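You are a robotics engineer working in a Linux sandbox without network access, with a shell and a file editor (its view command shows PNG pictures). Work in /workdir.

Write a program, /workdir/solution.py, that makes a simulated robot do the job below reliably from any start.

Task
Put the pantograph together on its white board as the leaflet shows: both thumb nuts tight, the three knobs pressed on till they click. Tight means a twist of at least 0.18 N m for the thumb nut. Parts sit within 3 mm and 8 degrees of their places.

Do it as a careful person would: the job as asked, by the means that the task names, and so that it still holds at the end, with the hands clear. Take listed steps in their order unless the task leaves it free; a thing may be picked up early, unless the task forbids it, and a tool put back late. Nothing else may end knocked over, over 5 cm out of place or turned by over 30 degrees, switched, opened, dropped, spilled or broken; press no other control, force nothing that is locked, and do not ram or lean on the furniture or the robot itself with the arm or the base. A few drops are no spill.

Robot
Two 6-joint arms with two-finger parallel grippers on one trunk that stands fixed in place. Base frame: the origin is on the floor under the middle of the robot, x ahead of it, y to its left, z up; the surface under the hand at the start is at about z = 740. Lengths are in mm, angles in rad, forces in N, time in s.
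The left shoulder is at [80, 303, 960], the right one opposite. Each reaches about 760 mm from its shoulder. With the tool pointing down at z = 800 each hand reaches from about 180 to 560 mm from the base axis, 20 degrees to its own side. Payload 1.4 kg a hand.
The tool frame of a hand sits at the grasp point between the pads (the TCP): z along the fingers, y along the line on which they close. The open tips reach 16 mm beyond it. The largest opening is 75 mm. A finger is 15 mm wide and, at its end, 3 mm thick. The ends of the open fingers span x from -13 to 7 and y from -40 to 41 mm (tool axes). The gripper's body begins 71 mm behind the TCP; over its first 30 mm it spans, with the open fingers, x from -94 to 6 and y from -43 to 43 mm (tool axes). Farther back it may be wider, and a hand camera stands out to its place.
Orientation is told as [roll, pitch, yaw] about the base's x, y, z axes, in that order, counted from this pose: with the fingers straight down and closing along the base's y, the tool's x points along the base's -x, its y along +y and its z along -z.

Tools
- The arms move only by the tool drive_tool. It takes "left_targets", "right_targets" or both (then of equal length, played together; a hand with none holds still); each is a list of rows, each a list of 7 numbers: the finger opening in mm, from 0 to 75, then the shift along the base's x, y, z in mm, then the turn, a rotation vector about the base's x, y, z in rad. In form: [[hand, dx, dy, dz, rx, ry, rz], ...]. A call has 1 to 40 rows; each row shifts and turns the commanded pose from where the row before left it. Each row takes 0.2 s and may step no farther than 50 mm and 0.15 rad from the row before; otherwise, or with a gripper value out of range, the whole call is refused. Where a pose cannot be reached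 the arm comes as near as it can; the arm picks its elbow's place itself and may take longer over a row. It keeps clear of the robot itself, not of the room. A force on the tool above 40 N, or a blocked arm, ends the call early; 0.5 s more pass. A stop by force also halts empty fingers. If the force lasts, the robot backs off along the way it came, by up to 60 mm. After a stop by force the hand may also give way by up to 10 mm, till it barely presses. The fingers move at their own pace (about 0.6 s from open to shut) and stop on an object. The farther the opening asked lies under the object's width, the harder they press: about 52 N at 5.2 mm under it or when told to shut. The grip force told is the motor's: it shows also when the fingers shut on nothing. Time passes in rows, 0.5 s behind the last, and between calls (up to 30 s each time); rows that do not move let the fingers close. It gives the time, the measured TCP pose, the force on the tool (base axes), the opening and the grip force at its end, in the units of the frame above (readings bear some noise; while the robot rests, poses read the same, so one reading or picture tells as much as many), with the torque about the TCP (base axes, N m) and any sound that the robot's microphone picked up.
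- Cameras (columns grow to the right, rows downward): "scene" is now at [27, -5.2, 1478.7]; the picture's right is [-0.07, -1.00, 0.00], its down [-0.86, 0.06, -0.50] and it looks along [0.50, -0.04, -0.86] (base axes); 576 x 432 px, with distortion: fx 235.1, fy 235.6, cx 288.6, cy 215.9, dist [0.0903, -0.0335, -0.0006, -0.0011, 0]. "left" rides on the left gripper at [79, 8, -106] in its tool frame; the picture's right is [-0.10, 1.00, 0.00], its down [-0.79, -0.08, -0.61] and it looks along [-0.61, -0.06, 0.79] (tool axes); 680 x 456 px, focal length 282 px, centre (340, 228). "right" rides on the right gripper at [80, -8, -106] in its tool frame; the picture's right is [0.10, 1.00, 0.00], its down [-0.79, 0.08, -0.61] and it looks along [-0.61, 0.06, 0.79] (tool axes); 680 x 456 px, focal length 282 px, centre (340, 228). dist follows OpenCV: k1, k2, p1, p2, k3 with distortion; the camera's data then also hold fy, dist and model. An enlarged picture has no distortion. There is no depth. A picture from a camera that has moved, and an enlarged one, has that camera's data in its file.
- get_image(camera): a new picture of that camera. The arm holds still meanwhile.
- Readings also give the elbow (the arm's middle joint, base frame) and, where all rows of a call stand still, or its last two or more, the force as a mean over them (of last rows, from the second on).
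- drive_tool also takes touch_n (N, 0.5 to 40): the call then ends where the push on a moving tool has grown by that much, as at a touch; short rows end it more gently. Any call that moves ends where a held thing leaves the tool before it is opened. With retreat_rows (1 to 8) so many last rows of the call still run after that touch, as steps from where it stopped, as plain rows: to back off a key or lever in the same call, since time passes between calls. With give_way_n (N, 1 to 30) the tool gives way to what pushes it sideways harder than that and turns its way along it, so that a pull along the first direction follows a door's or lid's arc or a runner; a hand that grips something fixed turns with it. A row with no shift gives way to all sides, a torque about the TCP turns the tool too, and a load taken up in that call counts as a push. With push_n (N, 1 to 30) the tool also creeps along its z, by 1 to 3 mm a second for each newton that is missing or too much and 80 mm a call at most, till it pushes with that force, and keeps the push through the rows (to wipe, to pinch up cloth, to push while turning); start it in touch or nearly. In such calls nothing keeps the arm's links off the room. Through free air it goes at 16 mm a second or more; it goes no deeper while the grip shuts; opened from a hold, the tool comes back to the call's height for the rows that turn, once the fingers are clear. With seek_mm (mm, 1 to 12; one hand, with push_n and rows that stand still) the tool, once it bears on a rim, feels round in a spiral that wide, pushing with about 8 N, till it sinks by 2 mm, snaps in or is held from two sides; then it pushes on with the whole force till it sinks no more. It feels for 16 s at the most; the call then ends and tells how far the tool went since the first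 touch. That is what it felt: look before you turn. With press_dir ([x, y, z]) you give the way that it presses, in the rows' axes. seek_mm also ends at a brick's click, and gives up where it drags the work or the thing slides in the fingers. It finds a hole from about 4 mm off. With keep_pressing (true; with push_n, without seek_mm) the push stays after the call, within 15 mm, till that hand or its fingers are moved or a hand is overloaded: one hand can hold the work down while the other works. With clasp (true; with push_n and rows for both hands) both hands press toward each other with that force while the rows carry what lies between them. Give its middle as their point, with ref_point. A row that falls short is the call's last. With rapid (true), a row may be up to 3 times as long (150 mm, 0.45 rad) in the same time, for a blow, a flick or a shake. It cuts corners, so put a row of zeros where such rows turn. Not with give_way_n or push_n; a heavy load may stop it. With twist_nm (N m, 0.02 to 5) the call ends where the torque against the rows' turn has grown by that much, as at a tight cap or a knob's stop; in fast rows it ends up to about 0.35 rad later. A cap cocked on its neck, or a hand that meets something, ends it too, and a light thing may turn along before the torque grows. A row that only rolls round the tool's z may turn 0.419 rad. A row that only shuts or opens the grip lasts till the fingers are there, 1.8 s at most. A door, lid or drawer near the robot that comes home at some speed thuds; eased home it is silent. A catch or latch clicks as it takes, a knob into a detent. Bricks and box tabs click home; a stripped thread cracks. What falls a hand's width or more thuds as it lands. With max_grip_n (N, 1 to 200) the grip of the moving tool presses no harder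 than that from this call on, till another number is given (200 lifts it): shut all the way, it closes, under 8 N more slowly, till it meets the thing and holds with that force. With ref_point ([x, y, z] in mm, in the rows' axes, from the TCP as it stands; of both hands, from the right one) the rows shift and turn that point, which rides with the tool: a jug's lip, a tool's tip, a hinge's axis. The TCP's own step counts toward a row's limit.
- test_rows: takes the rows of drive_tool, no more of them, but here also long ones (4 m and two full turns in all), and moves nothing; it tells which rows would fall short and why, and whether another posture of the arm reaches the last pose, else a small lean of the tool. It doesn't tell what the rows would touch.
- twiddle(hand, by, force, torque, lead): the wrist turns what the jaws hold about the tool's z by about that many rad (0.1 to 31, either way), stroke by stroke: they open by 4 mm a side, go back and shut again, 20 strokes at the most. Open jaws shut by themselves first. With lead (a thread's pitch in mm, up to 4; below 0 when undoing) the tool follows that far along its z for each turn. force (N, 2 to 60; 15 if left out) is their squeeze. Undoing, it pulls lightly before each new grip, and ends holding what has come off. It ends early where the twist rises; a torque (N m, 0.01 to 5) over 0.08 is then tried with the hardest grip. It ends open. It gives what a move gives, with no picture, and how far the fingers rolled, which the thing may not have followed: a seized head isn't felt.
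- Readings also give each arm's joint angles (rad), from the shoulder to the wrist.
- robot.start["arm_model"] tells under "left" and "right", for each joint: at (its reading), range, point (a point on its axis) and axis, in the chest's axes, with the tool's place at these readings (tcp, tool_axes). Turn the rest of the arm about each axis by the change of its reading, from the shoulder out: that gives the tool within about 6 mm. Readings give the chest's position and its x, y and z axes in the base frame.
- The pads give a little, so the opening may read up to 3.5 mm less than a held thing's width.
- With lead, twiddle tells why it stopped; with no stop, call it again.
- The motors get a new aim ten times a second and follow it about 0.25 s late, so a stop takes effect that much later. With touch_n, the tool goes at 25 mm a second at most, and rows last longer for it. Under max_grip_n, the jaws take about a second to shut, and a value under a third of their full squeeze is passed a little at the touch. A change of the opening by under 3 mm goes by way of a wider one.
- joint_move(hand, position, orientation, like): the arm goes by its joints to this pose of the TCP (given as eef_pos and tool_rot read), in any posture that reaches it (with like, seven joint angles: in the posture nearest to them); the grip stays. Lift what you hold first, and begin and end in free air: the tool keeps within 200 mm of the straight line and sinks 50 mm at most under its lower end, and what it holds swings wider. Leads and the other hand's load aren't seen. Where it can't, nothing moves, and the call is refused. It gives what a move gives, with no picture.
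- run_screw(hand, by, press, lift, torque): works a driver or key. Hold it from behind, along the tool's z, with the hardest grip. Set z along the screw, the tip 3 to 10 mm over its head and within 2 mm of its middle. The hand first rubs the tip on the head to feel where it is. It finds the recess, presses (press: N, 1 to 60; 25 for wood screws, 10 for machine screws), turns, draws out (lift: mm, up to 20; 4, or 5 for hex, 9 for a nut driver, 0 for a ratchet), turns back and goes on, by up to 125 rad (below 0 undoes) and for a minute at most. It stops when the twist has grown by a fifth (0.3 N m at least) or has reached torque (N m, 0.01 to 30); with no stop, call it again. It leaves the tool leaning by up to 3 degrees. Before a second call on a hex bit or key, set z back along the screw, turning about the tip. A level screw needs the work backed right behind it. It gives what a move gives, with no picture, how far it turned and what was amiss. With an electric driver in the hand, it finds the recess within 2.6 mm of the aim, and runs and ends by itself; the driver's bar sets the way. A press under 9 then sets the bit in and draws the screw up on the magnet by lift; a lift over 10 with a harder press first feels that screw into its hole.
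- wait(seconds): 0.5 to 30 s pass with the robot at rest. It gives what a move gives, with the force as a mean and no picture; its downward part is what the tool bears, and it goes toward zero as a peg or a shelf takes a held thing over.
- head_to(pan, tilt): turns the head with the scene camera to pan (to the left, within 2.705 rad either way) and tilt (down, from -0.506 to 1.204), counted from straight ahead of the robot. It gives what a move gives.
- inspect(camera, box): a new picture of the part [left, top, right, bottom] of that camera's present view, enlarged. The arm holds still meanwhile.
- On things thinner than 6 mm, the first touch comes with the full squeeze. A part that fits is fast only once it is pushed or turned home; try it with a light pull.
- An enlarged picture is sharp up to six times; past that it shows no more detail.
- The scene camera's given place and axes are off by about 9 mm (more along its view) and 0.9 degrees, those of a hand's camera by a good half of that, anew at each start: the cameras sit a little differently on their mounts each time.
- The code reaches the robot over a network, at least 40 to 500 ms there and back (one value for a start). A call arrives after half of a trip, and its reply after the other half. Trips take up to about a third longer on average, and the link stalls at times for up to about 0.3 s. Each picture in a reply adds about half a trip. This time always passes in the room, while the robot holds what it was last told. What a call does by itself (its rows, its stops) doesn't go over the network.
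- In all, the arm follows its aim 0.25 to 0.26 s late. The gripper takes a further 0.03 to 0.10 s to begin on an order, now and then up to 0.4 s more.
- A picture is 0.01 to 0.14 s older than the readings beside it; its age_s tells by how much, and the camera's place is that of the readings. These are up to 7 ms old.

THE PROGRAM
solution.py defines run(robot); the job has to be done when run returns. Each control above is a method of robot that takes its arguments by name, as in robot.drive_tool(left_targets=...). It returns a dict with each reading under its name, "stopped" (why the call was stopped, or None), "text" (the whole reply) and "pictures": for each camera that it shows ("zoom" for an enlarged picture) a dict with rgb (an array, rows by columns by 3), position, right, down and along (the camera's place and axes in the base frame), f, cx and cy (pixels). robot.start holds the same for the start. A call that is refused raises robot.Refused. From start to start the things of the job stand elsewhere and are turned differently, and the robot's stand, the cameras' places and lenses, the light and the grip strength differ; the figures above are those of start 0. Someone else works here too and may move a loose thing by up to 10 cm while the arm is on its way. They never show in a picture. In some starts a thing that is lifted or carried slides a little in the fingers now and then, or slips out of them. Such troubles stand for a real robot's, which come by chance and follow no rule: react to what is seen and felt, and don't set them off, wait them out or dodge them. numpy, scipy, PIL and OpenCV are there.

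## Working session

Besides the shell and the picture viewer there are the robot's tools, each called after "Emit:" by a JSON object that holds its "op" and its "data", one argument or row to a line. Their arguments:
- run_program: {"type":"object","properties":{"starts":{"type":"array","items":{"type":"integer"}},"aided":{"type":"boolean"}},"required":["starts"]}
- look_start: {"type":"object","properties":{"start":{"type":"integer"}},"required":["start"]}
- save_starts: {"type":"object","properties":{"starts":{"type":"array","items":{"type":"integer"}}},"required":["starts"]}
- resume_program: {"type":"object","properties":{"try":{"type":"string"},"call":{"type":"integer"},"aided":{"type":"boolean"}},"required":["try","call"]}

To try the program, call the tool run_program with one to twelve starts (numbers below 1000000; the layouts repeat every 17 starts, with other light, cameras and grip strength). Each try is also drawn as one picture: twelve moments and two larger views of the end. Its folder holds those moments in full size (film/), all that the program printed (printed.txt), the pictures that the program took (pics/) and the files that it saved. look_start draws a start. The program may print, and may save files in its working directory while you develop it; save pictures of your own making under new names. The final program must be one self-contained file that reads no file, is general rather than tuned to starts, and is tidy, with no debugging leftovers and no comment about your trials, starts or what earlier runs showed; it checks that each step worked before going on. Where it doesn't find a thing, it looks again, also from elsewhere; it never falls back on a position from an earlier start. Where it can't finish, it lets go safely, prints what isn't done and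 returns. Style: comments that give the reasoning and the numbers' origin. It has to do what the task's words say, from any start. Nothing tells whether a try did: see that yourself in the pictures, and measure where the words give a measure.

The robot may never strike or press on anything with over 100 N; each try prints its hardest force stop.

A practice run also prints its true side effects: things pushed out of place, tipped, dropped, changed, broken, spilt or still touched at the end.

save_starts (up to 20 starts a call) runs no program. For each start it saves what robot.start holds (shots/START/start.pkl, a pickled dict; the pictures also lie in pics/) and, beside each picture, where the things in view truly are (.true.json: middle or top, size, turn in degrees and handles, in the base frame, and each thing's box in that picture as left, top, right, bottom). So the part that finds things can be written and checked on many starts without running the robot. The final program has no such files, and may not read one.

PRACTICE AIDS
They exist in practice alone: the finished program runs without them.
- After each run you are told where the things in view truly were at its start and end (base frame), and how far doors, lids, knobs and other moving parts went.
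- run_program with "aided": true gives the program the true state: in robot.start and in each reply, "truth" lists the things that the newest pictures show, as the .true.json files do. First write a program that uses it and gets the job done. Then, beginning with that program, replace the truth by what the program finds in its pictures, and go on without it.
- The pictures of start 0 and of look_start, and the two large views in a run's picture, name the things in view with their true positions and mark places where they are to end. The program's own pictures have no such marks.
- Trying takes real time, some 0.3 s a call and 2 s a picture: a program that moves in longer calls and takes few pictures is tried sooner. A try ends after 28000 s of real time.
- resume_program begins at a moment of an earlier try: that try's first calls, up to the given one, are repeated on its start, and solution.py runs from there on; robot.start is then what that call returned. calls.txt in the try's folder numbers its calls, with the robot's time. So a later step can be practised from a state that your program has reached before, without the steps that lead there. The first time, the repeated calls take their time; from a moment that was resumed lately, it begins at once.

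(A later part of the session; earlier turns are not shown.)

Emit:
{"op": "run_program", "data": {
  "starts": [116,124,125,126,127,128,129,130,131,132,135,137],
  "aided": true
}}

```text
start 116: the program ran to its end; ended at 2166 s after 1391 calls; force stops 0; side effects: none; picture: runs/025_start116/film.png
truly, at the start (base frame, mm): threaded foot middle [364.0, -477.0, 765.0], turned 25.0 degrees; threaded foot middle [253.0, -502.0, 765.0], turned 130.0 degrees; pivot foot middle [246.0, -316.0, 765.0], turned 107.0 degrees; pivot foot middle [197.0, -447.0, 765.0], turned -5.0 degrees; long bar middle [381.0, 243.0, 756.0], turned 11.0 degrees; short bar middle [371.0, 294.0, 756.0], turned 11.0 degrees; long bar middle [361.0, 345.0, 756.0], turned 11.0 degrees; short bar middle [352.0, 396.0, 756.0], turned 11.0 degrees; lead holder middle [436.0, -418.0, 782.0], turned -84.0 degrees; ring weight middle [553.0, -284.0, 745.0], turned 82.0 degrees; thumb nut middle [199.0, -378.0, 748.0], turned 65.0 degrees; thumb nut middle [508.0, -458.0, 748.0], turned -53.0 degrees; pivot knob middle [511.0, -159.0, 749.0], turned -171.0 degrees; pivot knob middle [313.0, -320.0, 749.0], turned -21.0 degrees; anchor knob middle [476.0, -327.0, 749.0], turned 106.0 degrees; pantograph board middle [347.0, -60.0, 767.0], turned -90.0 degrees
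truly, at the end (base frame, mm): threaded foot middle [353.0, 18.0, 779.0], turned 88.0 degrees; threaded foot middle [353.0, -137.0, 779.0], turned -93.0 degrees; pivot foot middle [447.0, -60.0, 779.0], turned 90.0 degrees; long bar middle [353.0, 18.0, 779.0], turned -39.0 degrees; short bar middle [307.0, -99.0, 778.0], turned -40.0 degrees; long bar middle [354.0, -138.0, 787.0], turned 40.0 degrees; short bar middle [306.0, -21.0, 788.0], turned 39.0 degrees; ring weight middle [259.0, -217.0, 817.0], turned 137.0 degrees; thumb nut middle [353.0, 18.0, 800.0], turned 89.0 degrees; thumb nut middle [353.0, -138.0, 800.0], turned 0.0 degrees; pivot knob middle [448.0, -60.0, 801.0], turned -157.0 degrees; pivot knob middle [259.0, -60.0, 801.0], turned -48.0 degrees; anchor knob middle [259.0, 95.0, 792.0], turned 171.0 degrees; brass collar middle [267.0, 620.0, 744.0], turned 63.0 degrees; top handle middle [377.0, 610.0, 773.0], turned 90.0 degrees; short spacer middle [317.0, 700.0, 744.0], turned -73.0 degrees
Trouble: the pivot knob is not where it was.
The pantograph is put together.

start 124: the program ran to its end; ended at 3400 s after 1852 calls; force stops 0; side effects: none; picture: runs/025_start124/film.png
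truly, at the start (base frame, mm): threaded foot middle [355.0, -338.0, 765.0], turned -62.0 degrees; threaded foot middle [527.0, -433.0, 765.0], turned -166.0 degrees; pivot foot middle [680.0, -234.0, 765.0], turned -5.0 degrees; pivot foot middle [442.0, -297.0, 765.0], turned 150.0 degrees; long bar middle [506.0, 344.0, 756.0], turned 26.0 degrees; short bar middle [484.0, 391.0, 756.0], turned 26.0 degrees; long bar middle [461.0, 438.0, 756.0], turned 26.0 degrees; short bar middle [439.0, 485.0, 756.0], turned 26.0 degrees; lead holder middle [623.0, -367.0, 782.0], turned -64.0 degrees; ring weight middle [411.0, -232.0, 745.0], turned 131.0 degrees; thumb nut middle [469.0, -415.0, 748.0], turned 115.0 degrees; thumb nut middle [305.0, -206.0, 748.0], turned 161.0 degrees; pivot knob middle [305.0, -377.0, 749.0], turned -144.0 degrees; pivot knob middle [541.0, -195.0, 749.0], turned -33.0 degrees; anchor knob middle [398.0, -293.0, 749.0], turned -179.0 degrees; bar rest middle [472.0, 414.0, 746.0], turned -64.0 degrees
truly, at the end (base frame, mm): long bar middle [453.0, 118.0, 779.0], turned -39.0 degrees; short bar middle [406.0, 2.0, 778.0], turned -39.0 degrees; long bar middle [454.0, -37.0, 787.0], turned 40.0 degrees; short bar middle [406.0, 80.0, 787.0], turned 39.0 degrees; lead holder middle [447.0, 202.0, 762.0], turned 0.0 degrees; ring weight middle [411.0, -232.0, 745.0], turned 131.0 degrees; thumb nut middle [453.0, -37.0, 800.0], turned 110.0 degrees; thumb nut middle [453.0, 118.0, 800.0], turned 166.0 degrees; pivot knob middle [359.0, 40.0, 801.0], turned -30.0 degrees; pivot knob middle [547.0, 40.0, 801.0], turned -28.0 degrees; anchor knob middle [359.0, 195.0, 792.0], turned -111.0 degrees; brass collar middle [367.0, 720.0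, 744.0], turned 63.0 degrees; bar rest middle [472.0, 414.0, 746.0], turned -64.0 degrees; top handle middle [477.0, 710.0, 773.0], turned 90.0 degrees; short spacer middle [417.0, 800.0, 744.0], turned -73.0 degrees; dot pattern ring middle [527.0, 810.0, 746.0], turned -22.0 degrees
Trouble: the pivot knob is not where it was.
Trouble: the lead holder is not where it was.
Trouble: the lead holder is not where it was.
Trouble: the lead holder is not where it was.
Trouble: the lead holder does not get into a grasp in which it can be fitted.
Trouble: the lead holder is not where it was.
Trouble: the lead holder is not where it was.
Trouble: the lead holder is not where it was.
Not done: lead holder (lead); ring weight (lead).

start 125: the program ran to its end; ended at 1453 s after 880 calls; force stops 0; side effects: none; picture: runs/025_start125/film.png
truly, at the start (base frame, mm): threaded foot middle [452.0, -191.0, 765.0], turned 106.0 degrees; pivot foot middle [570.0, -304.0, 765.0], turned 67.0 degrees; pivot foot middle [306.0, -272.0, 765.0], turned -72.0 degrees; long bar middle [399.0, 342.0, 756.0], turned -17.0 degrees; short bar middle [415.0, 392.0, 756.0], turned -17.0 degrees; long bar middle [430.0, 441.0, 756.0], turned -17.0 degrees; short bar middle [445.0, 491.0, 756.0], turned -17.0 degrees; lead holder middle [647.0, -298.0, 782.0], turned -120.0 degrees; ring weight middle [481.0, -330.0, 745.0], turned 103.0 degrees; thumb nut middle [546.0, -223.0, 748.0], turned 175.0 degrees; thumb nut middle [390.0, -291.0, 748.0], turned -76.0 degrees; pivot knob middle [406.0, -345.0, 749.0], turned -40.0 degrees; pivot knob middle [501.0, -446.0, 749.0], turned 105.0 degrees; anchor knob middle [650.0, -362.0, 749.0], turned -23.0 degrees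; bar rest middle [422.0, 416.0, 746.0], turned -107.0 degrees; brass collar middle [367.0, 720.0, 744.0], turned 63.0 degrees
truly, at the end (base frame, mm): threaded foot middle [453.0, 118.0, 779.0], turned 177.0 degrees; threaded foot middle [454.0, -37.0, 779.0], turned -90.0 degrees; pivot foot middle [548.0, 40.0, 779.0], turned -90.0 degrees; pivot foot middle [359.0, 41.0, 779.0], turned -90.0 degrees; long bar middle [453.0, 118.0, 779.0], turned -39.0 degrees; short bar middle [406.0, 2.0, 778.0], turned -39.0 degrees; long bar middle [454.0, -37.0, 787.0], turned -140.0 degrees; short bar middle [406.0, 79.0, 787.0], turned 39.0 degrees; lead holder middle [647.0, -298.0, 782.0], turned -120.0 degrees; ring weight middle [481.0, -330.0, 745.0], turned 103.0 degrees; thumb nut middle [453.0, 118.0, 800.0], turned 178.0 degrees; thumb nut middle [389.0, -53.0, 767.0], turned -80.0 degrees; pivot knob middle [406.0, -345.0, 749.0], turned -40.0 degrees; pivot knob middle [501.0, -446.0, 749.0], turned 105.0 degrees; anchor knob middle [650.0, -362.0, 749.0], turned -23.0 degrees; brass collar middle [367.0, 720.0, 744.0], turned 63.0 degrees
Trouble: no hand can get at the thumb nut.
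Trouble: no hand can get at the thumb nut.
Trouble: no hand can get at the thumb nut.
Trouble: no hand can get at the thumb nut.
Trouble: no hand can get at the thumb nut.
Trouble: no hand can get at the thumb nut.
Trouble: no hand can get at the thumb nut.
Not done: thumb nut (right); anchor knob (anchor); pivot knob (far); pivot knob (near); lead holder (lead); ring weight (lead).

start 126: the program ran to its end; ended at 2078 s after 1244 calls; force stops 0; side effects: none; picture: runs/025_start126/film.png
truly, at the start (base frame, mm): threaded foot middle [528.0, -73.0, 765.0], turned 18.0 degrees; threaded foot middle [229.0, -279.0, 765.0], turned 154.0 degrees; pivot foot middle [500.0, -257.0, 765.0], turned -134.0 degrees; pivot foot middle [343.0, -326.0, 765.0], turned 73.0 degrees; long bar middle [350.0, 411.0, 756.0], turned -11.0 degrees; short bar middle [359.0, 462.0, 756.0], turned -11.0 degrees; long bar middle [369.0, 513.0, 756.0], turned -11.0 degrees; short bar middle [379.0, 564.0, 756.0], turned -11.0 degrees; lead holder middle [422.0, -268.0, 782.0], turned -104.0 degrees; ring weight middle [343.0, -91.0, 745.0], turned -156.0 degrees; thumb nut middle [528.0, -23.0, 748.0], turned -130.0 degrees; thumb nut middle [236.0, -114.0, 748.0], turned -145.0 degrees; pivot knob middle [331.0, -172.0, 749.0], turned 42.0 degrees; pivot knob middle [577.0, -44.0, 749.0], turned 34.0 degrees; anchor knob middle [420.0, -162.0, 749.0], turned -112.0 degrees; pantograph board middle [347.0, 140.0, 767.0], turned -90.0 degrees
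truly, at the end (base frame, mm): threaded foot middle [353.0, 218.0, 779.0], turned -3.0 degrees; threaded foot middle [353.0, 62.0, 779.0], turned 178.0 degrees; pivot foot middle [447.0, 140.0, 779.0], turned -90.0 degrees; long bar middle [353.0, 217.0, 779.0], turned -40.0 degrees; short bar middle [306.0, 101.0, 778.0], turned -40.0 degrees; long bar middle [353.0, 62.0, 787.0], turned 39.0 degrees; short bar middle [305.0, 179.0, 788.0], turned 39.0 degrees; lead holder middle [259.0, -15.0, 789.0], turned 81.0 degrees; ring weight middle [259.0, -15.0, 817.0], turned -172.0 degrees; thumb nut middle [353.0, 218.0, 800.0], turned -146.0 degrees; thumb nut middle [353.0, 62.0, 800.0], turned -122.0 degrees; pivot knob middle [259.0, 140.0, 801.0], turned 58.0 degrees; pivot knob middle [447.0, 140.0, 801.0], turned 58.0 degrees; anchor knob middle [259.0, 295.0, 792.0], turned 31.0 degrees; bar rest middle [364.0, 487.0, 746.0], turned -101.0 degrees; holder block middle [424.0, -270.0, 762.0], turned -103.0 degrees
Trouble: the pivot foot has slipped out of the fingers.
The pantograph is put together.

start 127: the program ran to its end; ended at 1972 s after 1228 calls; force stops 0; side effects: none; picture: runs/025_start127/film.png
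truly, at the start (base frame, mm): threaded foot middle [292.0, -314.0, 765.0], turned -78.0 degrees; threaded foot middle [249.0, -352.0, 765.0], turned -24.0 degrees; pivot foot middle [550.0, -389.0, 765.0], turned 179.0 degrees; pivot foot middle [347.0, -321.0, 765.0], turned 17.0 degrees; long bar middle [348.0, 235.0, 756.0], turned 3.0 degrees; short bar middle [346.0, 287.0, 756.0], turned 3.0 degrees; long bar middle [343.0, 339.0, 756.0], turned 3.0 degrees; short bar middle [340.0, 391.0, 756.0], turned 3.0 degrees; lead holder middle [469.0, -348.0, 782.0], turned -60.0 degrees; ring weight middle [212.0, -541.0, 745.0], turned -20.0 degrees; thumb nut middle [282.0, -457.0, 748.0], turned 6.0 degrees; thumb nut middle [606.0, -319.0, 748.0], turned 24.0 degrees; pivot knob middle [430.0, -427.0, 749.0], turned 141.0 degrees; pivot knob middle [581.0, -474.0, 749.0], turned -58.0 degrees; anchor knob middle [391.0, -521.0, 749.0], turned -89.0 degrees; bar rest middle [344.0, 313.0, 746.0], turned -87.0 degrees
truly, at the end (base frame, mm): threaded foot middle [353.0, 18.0, 779.0], turned 87.0 degrees; threaded foot middle [353.0, -137.0, 779.0], turned 88.0 degrees; pivot foot middle [259.0, -60.0, 779.0], turned -90.0 degrees; long bar middle [353.0, 17.0, 779.0], turned -39.0 degrees; short bar middle [306.0, -99.0, 778.0], turned -39.0 degrees; long bar middle [354.0, -138.0, 787.0], turned -140.0 degrees; short bar middle [306.0, -21.0, 788.0], turned 39.0 degrees; ring weight middle [260.0, -216.0, 817.0], turned 35.0 degrees; thumb nut middle [353.0, -137.0, 800.0], turned 62.0 degrees; thumb nut middle [353.0, 18.0, 800.0], turned 41.0 degrees; pivot knob middle [447.0, -60.0, 801.0], turned -166.0 degrees; pivot knob middle [259.0, -60.0,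 801.0], turned 109.0 degrees; anchor knob middle [259.0, 95.0, 792.0], turned -8.0 degrees; brass collar middle [267.0, 620.0, 744.0], turned 63.0 degrees; top handle middle [377.0, 610.0, 773.0], turned 90.0 degrees; short spacer middle [317.0, 700.0, 744.0], turned -73.0 degrees
The pantograph is put together.

start 128: the program ran to its end; ended at 2310 s after 1377 calls; force stops 0; side effects: none; picture: runs/025_start128/film.png
truly, at the start (base frame, mm): threaded foot middle [297.0, -447.0, 765.0], turned 175.0 degrees; threaded foot middle [309.0, -251.0, 765.0], turned 49.0 degrees; pivot foot middle [357.0, -445.0, 765.0], turned -103.0 degrees; pivot foot middle [199.0, -239.0, 765.0], turned -4.0 degrees; long bar middle [323.0, 262.0, 756.0], turned -19.0 degrees; short bar middle [340.0, 311.0, 756.0], turned -19.0 degrees; long bar middle [357.0, 360.0, 756.0], turned -19.0 degrees; short bar middle [374.0, 410.0, 756.0], turned -19.0 degrees; lead holder middle [325.0, -341.0, 782.0], turned -89.0 degrees; ring weight middle [402.0, -378.0, 745.0], turned 31.0 degrees; thumb nut middle [598.0, -238.0, 748.0], turned 134.0 degrees; thumb nut middle [489.0, -366.0, 748.0], turned -47.0 degrees; pivot knob middle [403.0, -267.0, 749.0], turned -105.0 degrees; pivot knob middle [205.0, -354.0, 749.0], turned 12.0 degrees; anchor knob middle [516.0, -189.0, 749.0], turned 76.0 degrees; holder block middle [325.0, -341.0, 762.0], turned -89.0 degrees
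truly, at the end (base frame, mm): threaded foot middle [353.0, -88.0, 779.0], turned -92.0 degrees; pivot foot middle [259.0, -10.0, 779.0], turned -180.0 degrees; long bar middle [353.0, 67.0, 779.0], turned -39.0 degrees; short bar middle [306.0, -48.0, 778.0], turned -39.0 degrees; long bar middle [353.0, -87.0, 787.0], turned -141.0 degrees; short bar middle [306.0, 29.0, 788.0], turned 39.0 degrees; lead holder middle [258.0, -164.0, 789.0], turned -53.0 degrees; ring weight middle [257.0, -163.0, 817.0], turned 92.0 degrees; thumb nut middle [353.0, 68.0, 800.0], turned -138.0 degrees; thumb nut middle [353.0, -88.0, 800.0], turned -38.0 degrees; pivot knob middle [447.0, -10.0, 801.0], turned -79.0 degrees; pivot knob middle [259.0, -10.0, 801.0], turned 62.0 degrees; anchor knob middle [259.0, 145.0, 792.0], turned 126.0 degrees; brass collar middle [267.0, 670.0, 744.0], turned 63.0 degrees; top handle middle [377.0, 660.0, 773.0], turned 90.0 degrees; holder block middle [327.0, -343.0, 762.0], turned -89.0 degrees
The pantograph is put together.

start 129: the program ran to its end; ended at 2251 s after 1310 calls; force stops 1, the hardest at 40 N; side effects: none; picture: runs/025_start129/film.png
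truly, at the start (base frame, mm): threaded foot middle [431.0, -217.0, 765.0], turned -162.0 degrees; threaded foot middle [403.0, -339.0, 765.0], turned -21.0 degrees; pivot foot middle [570.0, -330.0, 765.0], turned 51.0 degrees; pivot foot middle [465.0, -277.0, 765.0], turned -81.0 degrees; long bar middle [484.0, 333.0, 756.0], turned -3.0 degrees; short bar middle [487.0, 385.0, 756.0], turned -3.0 degrees; long bar middle [489.0, 437.0, 756.0], turned -3.0 degrees; short bar middle [492.0, 489.0, 756.0], turned -3.0 degrees; lead holder middle [527.0, -387.0, 782.0], turned -85.0 degrees; ring weight middle [716.0, -314.0, 745.0], turned -47.0 degrees; thumb nut middle [563.0, -221.0, 748.0], turned 87.0 degrees; thumb nut middle [352.0, -366.0, 748.0], turned 145.0 degrees; pivot knob middle [644.0, -145.0, 749.0], turned -12.0 degrees; pivot knob middle [702.0, -366.0, 749.0], turned -175.0 degrees; anchor knob middle [504.0, -207.0, 749.0], turned -27.0 degrees; pantograph board middle [447.0, 40.0, 767.0], turned -90.0 degrees
truly, at the end (base frame, mm): threaded foot middle [453.0, 118.0, 779.0], turned -93.0 degrees; threaded foot middle [453.0, -38.0, 779.0], turned -2.0 degrees; pivot foot middle [359.0, 40.0, 779.0], turned 90.0 degrees; pivot foot middle [547.0, 40.0, 779.0], turned 90.0 degrees; long bar middle [453.0, 117.0, 779.0], turned -39.0 degrees; short bar middle [406.0, 1.0, 778.0], turned -39.0 degrees; long bar middle [453.0, -38.0, 787.0], turned -141.0 degrees; short bar middle [406.0, 79.0, 788.0], turned 39.0 degrees; ring weight middle [358.0, -116.0, 817.0], turned -18.0 degrees; thumb nut middle [453.0, 118.0, 800.0], turned 90.0 degrees; thumb nut middle [453.0, -38.0, 800.0], turned 152.0 degrees; pivot knob middle [547.0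, 40.0, 801.0], turned 10.0 degrees; pivot knob middle [359.0, 40.0, 801.0], turned -117.0 degrees; anchor knob middle [359.0, 195.0, 792.0], turned 10.0 degrees; brass collar middle [367.0, 720.0, 744.0], turned 63.0 degrees; top handle middle [477.0, 710.0, 773.0], turned 90.0 degrees
Trouble: stopped in row 5 (right hand): the force on the tool passed its limit at 40 N (the readings are from after the stop); the commanded pose is now the measured one.
Trouble: the lead holder is not where it was.
The pantograph is put together.

start 130: the program ran to its end; ended at 2741 s after 1334 calls; force stops 0; side effects: pg stand tipped; picture: runs/025_start130/film.png
truly, at the start (base frame, mm): threaded foot middle [529.0, -334.0, 765.0], turned 88.0 degrees; threaded foot middle [188.0, -237.0, 765.0], turned -99.0 degrees; pivot foot middle [279.0, -290.0, 765.0], turned 109.0 degrees; pivot foot middle [283.0, -353.0, 765.0], turned -109.0 degrees; long bar middle [375.0, 385.0, 756.0], turned 14.0 degrees; short bar middle [362.0, 436.0, 756.0], turned 14.0 degrees; long bar middle [350.0, 487.0, 756.0], turned 14.0 degrees; short bar middle [338.0, 537.0, 756.0], turned 14.0 degrees; lead holder middle [403.0, -230.0, 782.0], turned -114.0 degrees; ring weight middle [523.0, -113.0, 745.0], turned -136.0 degrees; thumb nut middle [345.0, -156.0, 748.0], turned -37.0 degrees; thumb nut middle [473.0, -316.0, 748.0], turned 85.0 degrees; pivot knob middle [405.0, -168.0, 749.0], turned 179.0 degrees; pivot knob middle [534.0, -263.0, 749.0], turned -45.0 degrees; anchor knob middle [420.0, -300.0, 749.0], turned 85.0 degrees; holder block middle [403.0, -230.0, 762.0], turned -114.0 degrees
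truly, at the end (base frame, mm): long bar middle [353.0, 167.0, 779.0], turned -39.0 degrees; short bar middle [306.0, 52.0, 778.0], turned -39.0 degrees; long bar middle [353.0, 13.0, 787.0], turned 39.0 degrees; short bar middle [306.0, 129.0, 787.0], turned 39.0 degrees; lead holder middle [405.0, -256.0, 748.0], turned -178.0 degrees; ring weight middle [523.0, -113.0, 745.0], turned -136.0 degrees; thumb nut middle [353.0, 168.0, 800.0], turned -32.0 degrees; thumb nut middle [353.0, 13.0, 800.0], turned 108.0 degrees; pivot knob middle [447.0, 90.0, 801.0], turned 168.0 degrees; pivot knob middle [259.0, 90.0, 801.0], turned 2.0 degrees; anchor knob middle [259.0, 245.0, 792.0], turned 162.0 degrees; bar rest middle [356.0, 461.0, 746.0], turned -76.0 degrees; brass collar middle [267.0, 770.0, 744.0], turned 63.0 degrees; top handle middle [377.0, 760.0, 773.0], turned 90.0 degrees; holder block middle [451.0, -254.0, 760.0], turned -117.0 degrees; dot pattern ring middle [427.0, 860.0, 746.0], turned -22.0 degrees
Trouble: the thumb nut is not where it was.
Trouble: the left arm came too near the robot's body.
Trouble: no hand can get at the lead holder.
Trouble: no hand can get at the lead holder.
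Trouble: no hand can get at the lead holder.
Trouble: no hand can get at the lead holder.
Trouble: no hand can get at the lead holder.
Trouble: no hand can get at the lead holder.
Not done: lead holder (lead); ring weight (lead).

start 131: the program ran to its end; ended at 2131 s after 1237 calls; force stops 0; side effects: none; picture: runs/025_start131/film.png
truly, at the start (base frame, mm): threaded foot middle [322.0, -232.0, 765.0], turned -176.0 degrees; threaded foot middle [404.0, -215.0, 765.0], turned -87.0 degrees; pivot foot middle [503.0, -212.0, 765.0], turned -124.0 degrees; pivot foot middle [407.0, -259.0, 765.0], turned -105.0 degrees; long bar middle [335.0, 313.0, 756.0], turned -21.0 degrees; short bar middle [354.0, 361.0, 756.0], turned -21.0 degrees; long bar middle [372.0, 410.0, 756.0], turned -21.0 degrees; short bar middle [390.0, 459.0, 756.0], turned -21.0 degrees; lead holder middle [412.0, -351.0, 782.0], turned -120.0 degrees; ring weight middle [422.0, -417.0, 745.0], turned 100.0 degrees; thumb nut middle [227.0, -409.0, 748.0], turned 41.0 degrees; thumb nut middle [348.0, -406.0, 748.0], turned 70.0 degrees; pivot knob middle [281.0, -235.0, 749.0], turned -59.0 degrees; pivot knob middle [204.0, -252.0, 749.0], turned -124.0 degrees; anchor knob middle [242.0, -349.0, 749.0], turned -41.0 degrees; bar rest middle [363.0, 386.0, 746.0], turned -111.0 degrees
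truly, at the end (base frame, mm): threaded foot middle [353.0, 118.0, 779.0], turned -93.0 degrees; pivot foot middle [448.0, 40.0, 779.0], turned -90.0 degrees; long bar middle [353.0, 117.0, 779.0], turned -40.0 degrees; short bar middle [306.0, 2.0, 778.0], turned -39.0 degrees; long bar middle [353.0, -37.0, 787.0], turned -141.0 degrees; short bar middle [306.0, 79.0, 788.0], turned 39.0 degrees; ring weight middle [258.0, -115.0, 817.0], turned 177.0 degrees; thumb nut middle [353.0, -38.0, 800.0], turned -9.0 degrees; thumb nut middle [353.0, 118.0, 800.0], turned 109.0 degrees; pivot knob middle [448.0, 40.0, 801.0], turned -92.0 degrees; pivot knob middle [259.0, 40.0, 801.0], turned -116.0 degrees; anchor knob middle [259.0, 195.0, 792.0], turned 144.0 degrees; brass collar middle [267.0, 720.0, 744.0], turned 63.0 degrees; top handle middle [377.0, 710.0, 773.0], turned 90.0 degrees; bar rest middle [363.0, 386.0, 746.0], turned -111.0 degrees; holder block middle [412.0, -351.0, 762.0], turned -120.0 degrees
Trouble: the long bar has slipped out of the fingers.
The pantograph is put together.

start 132: the program ran to its end; ended at 3146 s after 1541 calls; force stops 0; side effects: none; picture: runs/025_start132/film.png
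truly, at the start (base frame, mm): threaded foot middle [345.0, -332.0, 765.0], turned -10.0 degrees; threaded foot middle [569.0, -324.0, 765.0], turned 62.0 degrees; pivot foot middle [306.0, -233.0, 765.0], turned -138.0 degrees; pivot foot middle [260.0, -240.0, 765.0], turned 80.0 degrees; long bar middle [396.0, 332.0, 756.0], turned 5.0 degrees; short bar middle [391.0, 384.0, 756.0], turned 5.0 degrees; long bar middle [387.0, 436.0, 756.0], turned 5.0 degrees; short bar middle [382.0, 487.0, 756.0], turned 5.0 degrees; lead holder middle [441.0, -281.0, 782.0], turned -62.0 degrees; ring weight middle [498.0, -423.0, 745.0], turned -100.0 degrees; thumb nut middle [645.0, -318.0, 748.0], turned 155.0 degrees; thumb nut middle [255.0, -409.0, 748.0], turned -132.0 degrees; pivot knob middle [512.0, -260.0, 749.0], turned -130.0 degrees; pivot knob middle [386.0, -240.0, 749.0], turned 1.0 degrees; anchor knob middle [254.0, -309.0, 749.0], turned -165.0 degrees; holder block middle [441.0, -281.0, 762.0], turned -62.0 degrees
truly, at the end (base frame, mm): threaded foot middle [403.0, 118.0, 779.0], turned 87.0 degrees; pivot foot middle [497.0, 40.0, 779.0], turned 180.0 degrees; pivot foot middle [309.0, 40.0, 779.0], turned 90.0 degrees; long bar middle [403.0, 118.0, 779.0], turned -39.0 degrees; short bar middle [356.0, 2.0, 778.0], turned -40.0 degrees; long bar middle [403.0, -37.0, 787.0], turned 39.0 degrees; short bar middle [356.0, 79.0, 787.0], turned 39.0 degrees; lead holder middle [502.0, 199.0, 762.0], turned -180.0 degrees; ring weight middle [498.0, -423.0, 745.0], turned -100.0 degrees; thumb nut middle [403.0, 118.0, 800.0], turned 174.0 degrees; thumb nut middle [403.0, -37.0, 800.0], turned -62.0 degrees; pivot knob middle [309.0, 40.0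, 801.0], turned -81.0 degrees; pivot knob middle [497.0, 40.0, 801.0], turned 35.0 degrees; anchor knob middle [309.0, 195.0, 792.0], turned -20.0 degrees; bar rest middle [389.0, 410.0, 746.0], turned -85.0 degrees; brass collar middle [317.0, 720.0, 744.0], turned 63.0 degrees
Trouble: the lead holder is not where it was.
Trouble: the lead holder is not where it was.
Trouble: the lead holder is not where it was.
Trouble: the lead holder does not get into a grasp in which it can be fitted.
Trouble: the lead holder is not where it was.
Trouble: the lead holder is not where it was.
Trouble: the lead holder is not where it was.
Not done: lead holder (lead); ring weight (lead).

start 135: the program ran to its end; ended at 2842 s after 1473 calls; force stops 0; side effects: none; picture: runs/025_start135/film.png
truly, at the start (base frame, mm): threaded foot middle [366.0, -342.0, 765.0], turned 41.0 degrees; threaded foot middle [318.0, -216.0, 765.0], turned 126.0 degrees; pivot foot middle [508.0, -273.0, 765.0], turned 132.0 degrees; pivot foot middle [380.0, -287.0, 765.0], turned -12.0 degrees; long bar middle [468.0, 383.0, 756.0], turned 28.0 degrees; short bar middle [444.0, 429.0, 756.0], turned 28.0 degrees; long bar middle [420.0, 475.0, 756.0], turned 28.0 degrees; short bar middle [395.0, 521.0, 756.0], turned 28.0 degrees; lead holder middle [437.0, -328.0, 782.0], turned -76.0 degrees; ring weight middle [674.0, -101.0, 745.0], turned -45.0 degrees; thumb nut middle [742.0, -251.0, 748.0], turned 170.0 degrees; thumb nut middle [420.0, -231.0, 748.0], turned 13.0 degrees; pivot knob middle [437.0, -144.0, 749.0], turned 75.0 degrees; pivot knob middle [317.0, -283.0, 749.0], turned -4.0 degrees; anchor knob middle [532.0, -193.0, 749.0], turned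 -161.0 degrees; bar rest middle [432.0, 452.0, 746.0], turned -62.0 degrees
truly, at the end (base frame, mm): threaded foot middle [453.0, 168.0, 779.0], turned 177.0 degrees; pivot foot middle [359.0, 90.0, 779.0], turned 1.0 degrees; long bar middle [453.0, 168.0, 779.0], turned -39.0 degrees; short bar middle [406.0, 52.0, 778.0], turned -40.0 degrees; long bar middle [453.0, 13.0, 787.0], turned 39.0 degrees; short bar middle [406.0, 129.0, 787.0], turned 39.0 degrees; lead holder middle [446.0, 251.0, 762.0], turned -180.0 degrees; ring weight middle [674.0, -101.0, 745.0], turned -45.0 degrees; thumb nut middle [453.0, 13.0, 800.0], turned 177.0 degrees; thumb nut middle [453.0, 168.0, 800.0], turned 35.0 degrees; pivot knob middle [547.0, 90.0, 801.0], turned 101.0 degrees; pivot knob middle [359.0, 90.0, 801.0], turned 4.0 degrees; anchor knob middle [359.0, 245.0, 792.0], turned -44.0 degrees; bar rest middle [432.0, 452.0, 746.0], turned -62.0 degrees; brass collar middle [367.0, 770.0, 744.0], turned 63.0 degrees; holder block middle [429.0, -326.0, 762.0], turned -80.0 degrees
Trouble: the right arm came too near the robot's body.
Trouble: the lead holder is not where it was.
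Trouble: the lead holder is not where it was.
Trouble: the lead holder is not where it was.
Trouble: the lead holder is not where it was.
Trouble: the lead holder is not where it was.
Trouble: the fingers stopped 10 mm too high at the lead holder.
Not done: lead holder (lead); ring weight (lead).

start 137: the program ran to its end; ended at 2600 s after 1564 calls; force stops 0; side effects: none; picture: runs/025_start137/film.png
truly, at the start (base frame, mm): threaded foot middle [352.0, -210.0, 765.0], turned -108.0 degrees; threaded foot middle [501.0, -216.0, 765.0], turned 59.0 degrees; pivot foot middle [441.0, -345.0, 765.0], turned 116.0 degrees; pivot foot middle [344.0, -423.0, 765.0], turned -42.0 degrees; long bar middle [468.0, 325.0, 756.0], turned 4.0 degrees; short bar middle [465.0, 376.0, 756.0], turned 4.0 degrees; long bar middle [461.0, 428.0, 756.0], turned 4.0 degrees; short bar middle [458.0, 480.0, 756.0], turned 4.0 degrees; lead holder middle [534.0, -350.0, 782.0], turned -120.0 degrees; ring weight middle [532.0, -273.0, 745.0], turned 85.0 degrees; thumb nut middle [391.0, -421.0, 748.0], turned -76.0 degrees; thumb nut middle [675.0, -288.0, 748.0], turned -118.0 degrees; pivot knob middle [666.0, -1.0, 749.0], turned 150.0 degrees; pivot knob middle [481.0, -287.0, 749.0], turned -30.0 degrees; anchor knob middle [422.0, -190.0, 749.0], turned -108.0 degrees; pantograph board middle [497.0, 40.0, 767.0], turned -90.0 degrees
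truly, at the end (base frame, mm): threaded foot middle [503.0, -38.0, 779.0], turned -2.0 degrees; pivot foot middle [597.0, 40.0, 779.0], turned -180.0 degrees; pivot foot middle [409.0, 40.0, 779.0], turned 0.0 degrees; long bar middle [503.0, 117.0, 779.0], turned -39.0 degrees; short bar middle [456.0, 1.0, 778.0], turned -39.0 degrees; long bar middle [503.0, -37.0, 787.0], turned 39.0 degrees; short bar middle [455.0, 79.0, 788.0], turned 39.0 degrees; lead holder middle [408.0, -115.0, 789.0], turned -56.0 degrees; ring weight middle [409.0, -116.0, 817.0], turned 113.0 degrees; thumb nut middle [503.0, -38.0, 800.0], turned -64.0 degrees; thumb nut middle [503.0, 117.0, 800.0], turned -74.0 degrees; pivot knob middle [597.0, 40.0, 801.0], turned -15.0 degrees; pivot knob middle [409.0, 40.0, 801.0], turned 4.0 degrees; anchor knob middle [409.0, 195.0, 792.0], turned -80.0 degrees; brass collar middle [417.0, 720.0, 744.0], turned 63.0 degrees; bar rest middle [463.0, 402.0, 746.0], turned -86.0 degrees
The pantograph is put together.
```

```bash
cd /workdir/dev; python3 ls.py 25 20 | cut -c1-220 | head -200; wc -l p*.py
```

```text
start116 [1391 2165s] real 2905 sits {} looks 222211213122242 351co:thref.61 852si:thumn.58 1163si:pivok.02 1176ch:pivok.31 1179ch:pivok.19 1253co:leadh.2
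      158/s1 examine pivot foot 0.87 444 [ -4.7 -309.7 -3.1] 1.57
      742/s8 STOP stopped in row 25 (right hand): the torque grew by the amount asked; the commanded pose is
      758/s8 STOP stopped in row 2 (right hand): the torque grew by the amount asked; the commanded pose is 
      839/s9 examine thumb nut 0.88 532 [117.2 -88.3 13.3] 1.58
      1030/s9 STOP stopped in row 26 (right hand): the torque grew by the amount asked; the commanded pose is
      1044/s9 STOP stopped in row 2 (right hand): the torque grew by the amount asked; the commanded pose is 
      1054/s9 STOP stopped in row 2 (right hand): the torque grew by the amount asked; the commanded pose is 
      1163/s12 TROUBLE the pivot knob is not where it was
      1179/s12 NOT IN PLACE pivot knob (near)
      1182/s12 examine pivot knob 0.98 314 [ -87. -221.9 -7.3] 0.0
      1256/s13 examine lead holder 0.56 402 [ -72.3 -319.8 -13.4] 1.57
      1259/s13 examine lead holder 0.6 452 [ -77.2 -318. -6.6] 1.59
      1262/s13 examine lead holder 0.32 426 [ -88. -314. 21.] 0.0
start124 [1852 3400s] real 4303 sits {5: 2} looks 1222121331232 868si:thumn.61 1153si:pivok.04 1166ch:pivok.18 1169ch:pivok.17 1335co:leadh.22 1376si:leadh.26
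      303/s3 examine threaded foot 0.93 424 [-82.9 58.7 6.9] 1.6
      743/s8 STOP stopped in row 25 (left hand): the torque grew by the amount asked; the commanded pose is 
      757/s8 STOP stopped in row 2 (left hand): the torque grew by the amount asked; the commanded pose is n
      857/s9 examine thumb nut 0.74 492 [ 47.4 -81.1 13.8] 1.57
      862/s9 examine thumb nut 0.81 528 [ 47.6 -81.5 14.1] 1.58
      1051/s9 STOP stopped in row 26 (right hand): the torque grew by the amount asked; the commanded pose is
      1068/s9 STOP stopped in row 2 (right hand): the torque grew by the amount asked; the commanded pose is 
      1080/s9 STOP stopped in row 2 (right hand): the torque grew by the amount asked; the commanded pose is 
      1153/s11 TROUBLE the pivot knob is not where it was
      1169/s11 NOT IN PLACE pivot knob (far)
      1173/s11 examine pivot knob 0.95 314 [ 37.1 -231.4 -8.1] 0.01
      1339/s13 examine lead holder 0.84 404 [ 88.3 -131.7 6.4] 1.57
      1376/s13 TROUBLE the lead holder is not where it was
      1392/s13 NOT IN PLACE lead holder (lead)
      1396/s13 examine lead holder 0.72 414 [ 6. 162. 8.] 1.57
      1399/s13 examine lead holder 0.62 470 [ 6.7 160.8 3.7] 1.57
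      1402/s13 examine lead holder 0.66 418 [ 6.9 162.9 5.6] 1.57
      1405/s13 TROUBLE the lead holder is not where it was
      1421/s13 NOT IN PLACE lead holder (lead)
      1425/s13 examine lead holder 0.44 418 [ 5.8 172.2 8.9] 1.56
start125 [880 1454s] real 1825 sits {} looks 132212312 774ch:thumn.14 777ch:thumn.13 793ch:thumn.14 796ch:thumn.1 813ch:thumn.15 816ch:thumn.12
      159/s0 examine pivot foot 0.93 442 [126.5 50.6 12.1] 1.58
      690/s8 STOP stopped in row 25 (left hand): the torque grew by the amount asked; the commanded pose is 
      704/s8 STOP stopped in row 2 (left hand): the torque grew by the amount asked; the commanded pose is n
      713/s8 STOP stopped in row 2 (left hand): the torque grew by the amount asked; the commanded pose is n
      761/s9 examine thumb nut 0.88 534 [-58.6 -93.3 13.6] 1.58
      761/s9 TROUBLE no hand can get at the thumb nut
      777/s9 NOT IN PLACE thumb nut (right)
      780/s9 examine thumb nut 0.89 532 [-58.5 -93.3 13.5] 1.58
      780/s9 TROUBLE no hand can get at the thumb nut
      796/s9 NOT IN PLACE thumb nut (right)
      799/s9 examine thumb nut 0.89 532 [-58.5 -93.3 13.5] 1.58
      799/s9 TROUBLE no hand can get at the thumb nut
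      816/s9 NOT IN PLACE thumb nut (right)
      819/s9 examine thumb nut 0.87 532 [-58.6 -93.3 13.7] 1.58
      819/s9 TROUBLE no hand can get at the thumb nut
      835/s9 NOT IN PLACE thumb nut (right)
      838/s9 examine thumb nut 0.86 532 [-58.5 -93.3 13.5] 1.58
      838/s9 TROUBLE no hand can get at the thumb nut
      854/s9 NOT IN PLACE thumb nut (right)
      857/s9 examine thumb nut 0.89 532 [-58.5 -93.3 13.4] 1.58
start126 [1244 2077s] real 2810 sits {5: 2} looks 322212222123121 229ch:pivof.32 232ch:pivof.35 319co:pivok.0 1132co:leadh.22
      201/s1 examine pivot foot 0.88 428 [40.7 16.8 9.9] 1.53
      216/s1 STOP stopped in row 8 (left hand): the held thing left the tool; the commanded pose is now the 
      216/s1 TROUBLE the pivot foot has slipped out of the fingers
      232/s1 NOT IN PLACE pivot foot (near)
      235/s1 examine pivot foot 0.94 440 [57.1 56.7 8.4] 0.01
      319/s2 forget pivot knob [ 231. -184.2 -5.2]
      360/s3 forget pivot knob [ 326.2 -202.7 -5. ]
      405/s4 forget pivot knob [ 326.1 -202.7 -5. ]
      457/s5 forget pivot knob [ 326.1 -202.7 -5. ]
      503/s6 forget pivot knob [ 326.2 -202.7 -5.1]
      547/s7 forget pivot knob [ 326.2 -202.7 -5. ]
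      671/s8 STOP stopped in row 24 (left hand): the torque grew by the amount asked; the commanded pose is 
      684/s8 STOP stopped in row 2 (left hand): the torque grew by the amount asked; the commanded pose is n
      700/s8 forget pivot knob [ 326.2 -202.7 -5.1]
      864/s9 STOP stopped in row 24 (right hand): the torque grew by the amount asked; the commanded pose is
      881/s9 STOP stopped in row 3 (right hand): the torque grew by the amount asked; the commanded pose is 
      902/s9 forget pivot knob [ 326.3 -202.7 -5.1]
      945/s10 forget pivot knob [ 326.2 -202.7 -5.1]
      948/s11 examine pivot knob 0.0 0 [ 325.3 -202.6 -4. ] 1.57
      951/s11 examine pivot knob 1.0 120 [ 327.9 -201.2 -5.3] 0.01
start127 [1228 1971s] real 2601 sits {4: 2} looks 321122122223252 1109co:leadh.22
      188/s2 examine threaded foot 0.76 454 [ 99.4 -244.9 -4.5] 1.57
      658/s8 STOP stopped in row 25 (right hand): the torque grew by the amount asked; the commanded pose is
      669/s8 STOP stopped in row 2 (right hand): the torque grew by the amount asked; the commanded pose is 
      832/s9 STOP stopped in row 24 (right hand): the torque grew by the amount asked; the commanded pose is
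      847/s9 STOP stopped in row 2 (right hand): the torque grew by the amount asked; the commanded pose is 
      995/s12 examine pivot knob 0.97 318 [ 121.2 -117.3 4.5] 1.57
      1112/s13 examine lead holder 0.67 438 [ 45.8 -120.1 6.2] 1.58
      1115/s13 examine lead holder 0.61 474 [ 45.3 -119.6 6.1] 1.57
      1118/s13 examine lead holder 0.74 406 [ 45.8 -120.8 5.7] 1.58
start128 [1377 2309s] real 2980 sits {} looks 313211221124252 624si:thumn.6 1228co:leadh.21
      246/s1 examine pivot foot 0.88 442 [ 13.6 -145. 9.3] 1.57
      614/s8 examine thumb nut 0.89 532 [ 26.1 -122.7 14.1] 1.58
      797/s8 STOP stopped in row 26 (right hand): the torque grew by the amount asked; the commanded pose is
      812/s8 STOP stopped in row 2 (right hand): the torque grew by the amount asked; the commanded pose is 
      821/s8 STOP stopped in row 2 (right hand): the torque grew by the amount asked; the commanded pose is 
      997/s9 STOP stopped in row 24 (right hand): the torque grew by the amount asked; the commanded pose is
      1013/s9 STOP stopped in row 2 (right hand): the torque grew by the amount asked; the commanded pose is 
      1231/s13 examine lead holder 0.62 416 [ -69. -318.1 -7.3] 1.57
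      1234/s13 examine lead holder 0.61 420 [ -68.6 -316.5 -9.1] 1.57
      1237/s13 examine lead holder 0.62 470 [ -68.1 -318.4 -7.6] 1.57
start129 [1310 2249s] real 2936 sits {7: 3} looks 123111222122221 1130co:leadh.16 1142si:leadh.5 1155ch:leadh.32 1158ch:leadh.26 1158co:leadh.17
      105/s0 examine pivot foot 0.83 410 [-17.1 -5.3 9.7] 1.58
      660/s8 STOP stopped in row 26 (left hand): the torque grew by the amount asked; the commanded pose is 
      677/s8 STOP stopped in row 2 (left hand): the torque grew by the amount asked; the commanded pose is n
      686/s8 STOP stopped in row 2 (left hand): the torque grew by the amount asked; the commanded pose is n
      718/s9 STOP stopped in row 5 (right hand): the force on the tool passed its limit at 40 N (the reading
      718/s9 TROUBLE stopped in row 5 (right hand): the force on the tool passed its limit at 40 N (the read
      881/s9 STOP stopped in row 25 (right hand): the torque grew by the amount asked; the commanded pose is
      894/s9 STOP stopped in row 2 (right hand): the torque grew by the amount asked; the commanded pose is 
      903/s9 STOP stopped in row 2 (right hand): the torque grew by the amount asked; the commanded pose is 
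      1130/s13 forget holder block [ 81. -428.4 7.8]
      1133/s13 examine lead holder 0.64 436 [ 30.5 -315.5 -8.9] 1.56
      1136/s13 examine lead holder 0.58 422 [ 30.5 -313.2 -13.2] 1.57
      1139/s13 examine lead holder 0.58 472 [ 28.9 -317.2 -9.1] 1.58
      1142/s13 TROUBLE the lead holder is not where it was
      1158/s13 NOT IN PLACE lead holder (lead)
      1161/s13 examine lead holder 0.66 416 [ 30.1 -315.6 -8. ] 1.57
      1164/s13 examine lead holder 0.62 420 [ 30.5 -313.2 -13.1] 1.57
      1167/s13 examine lead holder 0.6 470 [ 28.4 -316.7 -9. ] 1.57
start130 [1334 2741s] real 3528 sits {7: 2} looks 3231122221222 61co:thref.58 125co:thref.56 174co:thref.56 762si:thumn.05 772co:thumn.03 1188co:holdb.19
      349/s3 examine threaded foot 0.82 456 [ 39.7 -43.5 8.2] 1.56
      729/s8 STOP stopped in row 25 (left hand): the torque grew by the amount asked; the commanded pose is 
      741/s8 STOP stopped in row 2 (left hand): the torque grew by the amount asked; the commanded pose is n
      762/s9 TROUBLE the thumb nut is not where it was
      772/s9 forget thumb nut [ 127. -407.2 -6.1]
      775/s9 examine thumb nut 0.72 468 [ 159.9 -336.7 -9.2] 0.01
      778/s9 examine thumb nut 0.74 468 [ 159.5 -335.6 -8.9] 0.01
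      781/s9 examine thumb nut 0.75 468 [ 156.3 -341.8 -11.5] 0.02
      939/s9 STOP stopped in row 26 (right hand): the torque grew by the amount asked; the commanded pose is
      954/s9 STOP stopped in row 2 (right hand): the torque grew by the amount asked; the commanded pose is 
      1159/s13 SHORT row 35 (row 35: the arm would meet the robot's body; short by 10.0 mm and 0.017 rad)
      1159/s13 TROUBLE the left arm came too near the robot's body
      1188/s13 forget holder block [ 56.4 -320.7 8. ]
      1188/s13 forget lead holder [ 56.4 -321.8 27.5]
      1191/s13 examine lead holder 0.66 416 [ 59.5 -345.3 -6.9] 1.57
      1196/s13 examine lead holder 0.51 470 [ 58.9 -345.7 -7.7] 1.57
      1199/s13 examine lead holder 0.61 225 [ 96.4 -342.2 -4. ] 1.57
      1199/s13 TROUBLE no hand can get at the lead holder
      1215/s13 NOT IN PLACE lead holder (lead)
      1218/s13 examine lead holder 0.68 416 [ 59.4 -345.4 -7.1] 1.57
start131 [1237 2129s] real 2893 sits {} looks 222111111231252 348ch:longb.1 351ch:longb.05 1099co:leadh.17
      251/s3 examine threaded foot 0.75 418 [ 51.4 -284.5 -6.3] 1.57
      254/s3 examine threaded foot 0.81 436 [ 50.5 -284.4 -4.2] 1.58
      335/s4 TROUBLE the long bar has slipped out of the fingers
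      336/s4 STOP stopped in row 1 (left hand): the held thing left the tool; the commanded pose is now the 
      351/s4 NOT IN PLACE long bar (anchor, left, far)
      354/s4 examine long bar 0.95 456 [ -8.9 271.9 -2.9] 0.03
      668/s8 STOP stopped in row 25 (left hand): the torque grew by the amount asked; the commanded pose is 
      682/s8 STOP stopped in row 2 (left hand): the torque grew by the amount asked; the commanded pose is n
      692/s8 STOP stopped in row 2 (left hand): the torque grew by the amount asked; the commanded pose is n
      857/s9 STOP stopped in row 24 (right hand): the torque grew by the amount asked; the commanded pose is
      873/s9 STOP stopped in row 2 (right hand): the torque grew by the amount asked; the commanded pose is 
      887/s9 STOP stopped in row 2 (right hand): the torque grew by the amount asked; the commanded pose is 
      959/s11 examine pivot knob 1.0 314 [ -65.5 -275.1 -7.7] 0.01
      1102/s13 examine lead holder 0.6 422 [ -27.3 -300. -16.9] 1.57
      1105/s13 examine lead holder 0.75 414 [ -30.6 -300.7 -7.9] 1.57
      1108/s13 examine lead holder 0.36 422 [ -26.8 -303.5 -7.8] 1.57
start132 [1541 3146s] real 4024 sits {} looks 2331212222422 1093co:leadh.19 1105si:leadh.61 1141si:leadh.42 1154ch:leadh.21 1157ch:leadh.24 1157co:leadh.23
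      291/s3 examine threaded foot 0.88 422 [ -80.1 -124.6 7.4] 1.59
      670/s8 STOP stopped in row 25 (left hand): the torque grew by the amount asked; the commanded pose is 
      683/s8 STOP stopped in row 2 (left hand): the torque grew by the amount asked; the commanded pose is n
      864/s9 STOP stopped in row 24 (right hand): the torque grew by the amount asked; the commanded pose is
      882/s9 STOP stopped in row 2 (right hand): the torque grew by the amount asked; the commanded pose is 
      890/s9 STOP stopped in row 2 (right hand): the torque grew by the amount asked; the commanded pose is 
      1017/s12 examine pivot knob 0.98 314 [ 116.6 -299.6 -7.9] 0.01
      1096/s13 examine lead holder 0.59 470 [ -18.9 -276.9 -6.8] 1.57
      1099/s13 examine lead holder 0.62 466 [ -18.9 -276.5 -6.5] 1.56
      1102/s13 examine lead holder 0.54 450 [ -17.2 -278.3 -6.1] 1.58
      1141/s13 TROUBLE the lead holder is not where it was
      1157/s13 NOT IN PLACE lead holder (lead)
      1160/s13 examine lead holder 0.46 440 [ 8.6 -173. 6.3] 1.6
      1163/s13 examine lead holder 0.62 464 [ 4.5 -160.1 8.1] 1.56
      1166/s13 examine lead holder 0.72 402 [ 5.3 -160.6 6.6] 1.57
      1169/s13 TROUBLE the lead holder is not where it was
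      1185/s13 NOT IN PLACE lead holder (lead)
      1188/s13 examine lead holder 0.48 438 [ 9.1 -173. 5. ] 1.59
      1191/s13 examine lead holder 0.67 464 [ 4.5 -159.9 7.4] 1.57
      1194/s13 examine lead holder 0.72 402 [ 5.3 -160.6 6.6] 1.58
start135 [1473 2842s] real 3678 sits {} looks 2321312222212 1253co:leadh.03 1253co:leadh.14 1266si:leadh.46 1279ch:leadh.19 1282ch:leadh.25 1282co:leadh.15
      279/s3 examine threaded foot 0.84 438 [-45.9 -17.5 10.3] 1.57
      701/s8 STOP stopped in row 24 (left hand): the torque grew by the amount asked; the commanded pose is 
      718/s8 STOP stopped in row 2 (left hand): the torque grew by the amount asked; the commanded pose is n
      727/s8 STOP stopped in row 2 (left hand): the torque grew by the amount asked; the commanded pose is n
      927/s9 STOP stopped in row 25 (right hand): the torque grew by the amount asked; the commanded pose is
      939/s9 STOP stopped in row 3 (right hand): the torque grew by the amount asked; the commanded pose is 
      952/s9 STOP stopped in row 2 (right hand): the torque grew by the amount asked; the commanded pose is 
      1037/s10 examine anchor knob 0.99 480 [107.5 -69.9 7.9] 3.14
      1229/s13 SHORT row 6 (row 6: joint 4 at its end (1 is at the shoulder); short by 5.0 mm and 0.0 rad)
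      1230/s13 SHORT row 2 (row 2: joint 4 at its end (1 is at the shoulder); short by 11.0 mm and 0.017 rad)
      1230/s13 TROUBLE the right arm came too near the robot's body
      1232/s13 SHORT row 4 (row 4: joint 4 at its end (1 is at the shoulder); short by 5.0 mm and 0.0 rad)
      1233/s13 SHORT row 4 (row 4: joint 4 at its end (1 is at the shoulder); short by 10.0 mm and 0.035 rad)
      1235/s13 SHORT row 4 (row 4: joint 4 at its end (1 is at the shoulder); short by 6.0 mm and 0.0 rad)
      1236/s13 SHORT row 6 (row 6: joint 4 at its end (1 is at the shoulder); short by 7.0 mm and 0.017 rad)
      1246/s13 SHORT row 8 (row 8: joint 4 at its end (1 is at the shoulder); short by 6.0 mm and 0.017 rad)
      1253/s13 forget holder block [ -9.8 -419.3 8.2]
      1253/s13 forget lead holder [ -11.8 -419.1 65.7]
      1257/s13 examine lead holder 0.62 418 [-124.9 -477.1 -9.1] 1.58
      1260/s13 examine lead holder 0.62 416 [-122.4 -471.8 -6.4] 1.58
start137 [1564 2598s] real 3373 sits {} looks 322111124232222 70si:pivok.6 1443co:leadh.2
      359/s3 examine threaded foot 0.92 426 [ -40.3 -133.7 10.3] 1.58
      802/s8 STOP stopped in row 25 (left hand): the torque grew by the amount asked; the commanded pose is 
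  107 p1_geom.py
   80 p2_solid.py
  113 p3_parts.py
  236 p4_vision.py
  325 p5_arm.py
  157 p6_hand.py
  192 p7_scene.py
  141 p8_plan.py
  323 p9_job.py
  264 pa_job.py
   19 pl.py
 1957 total
```

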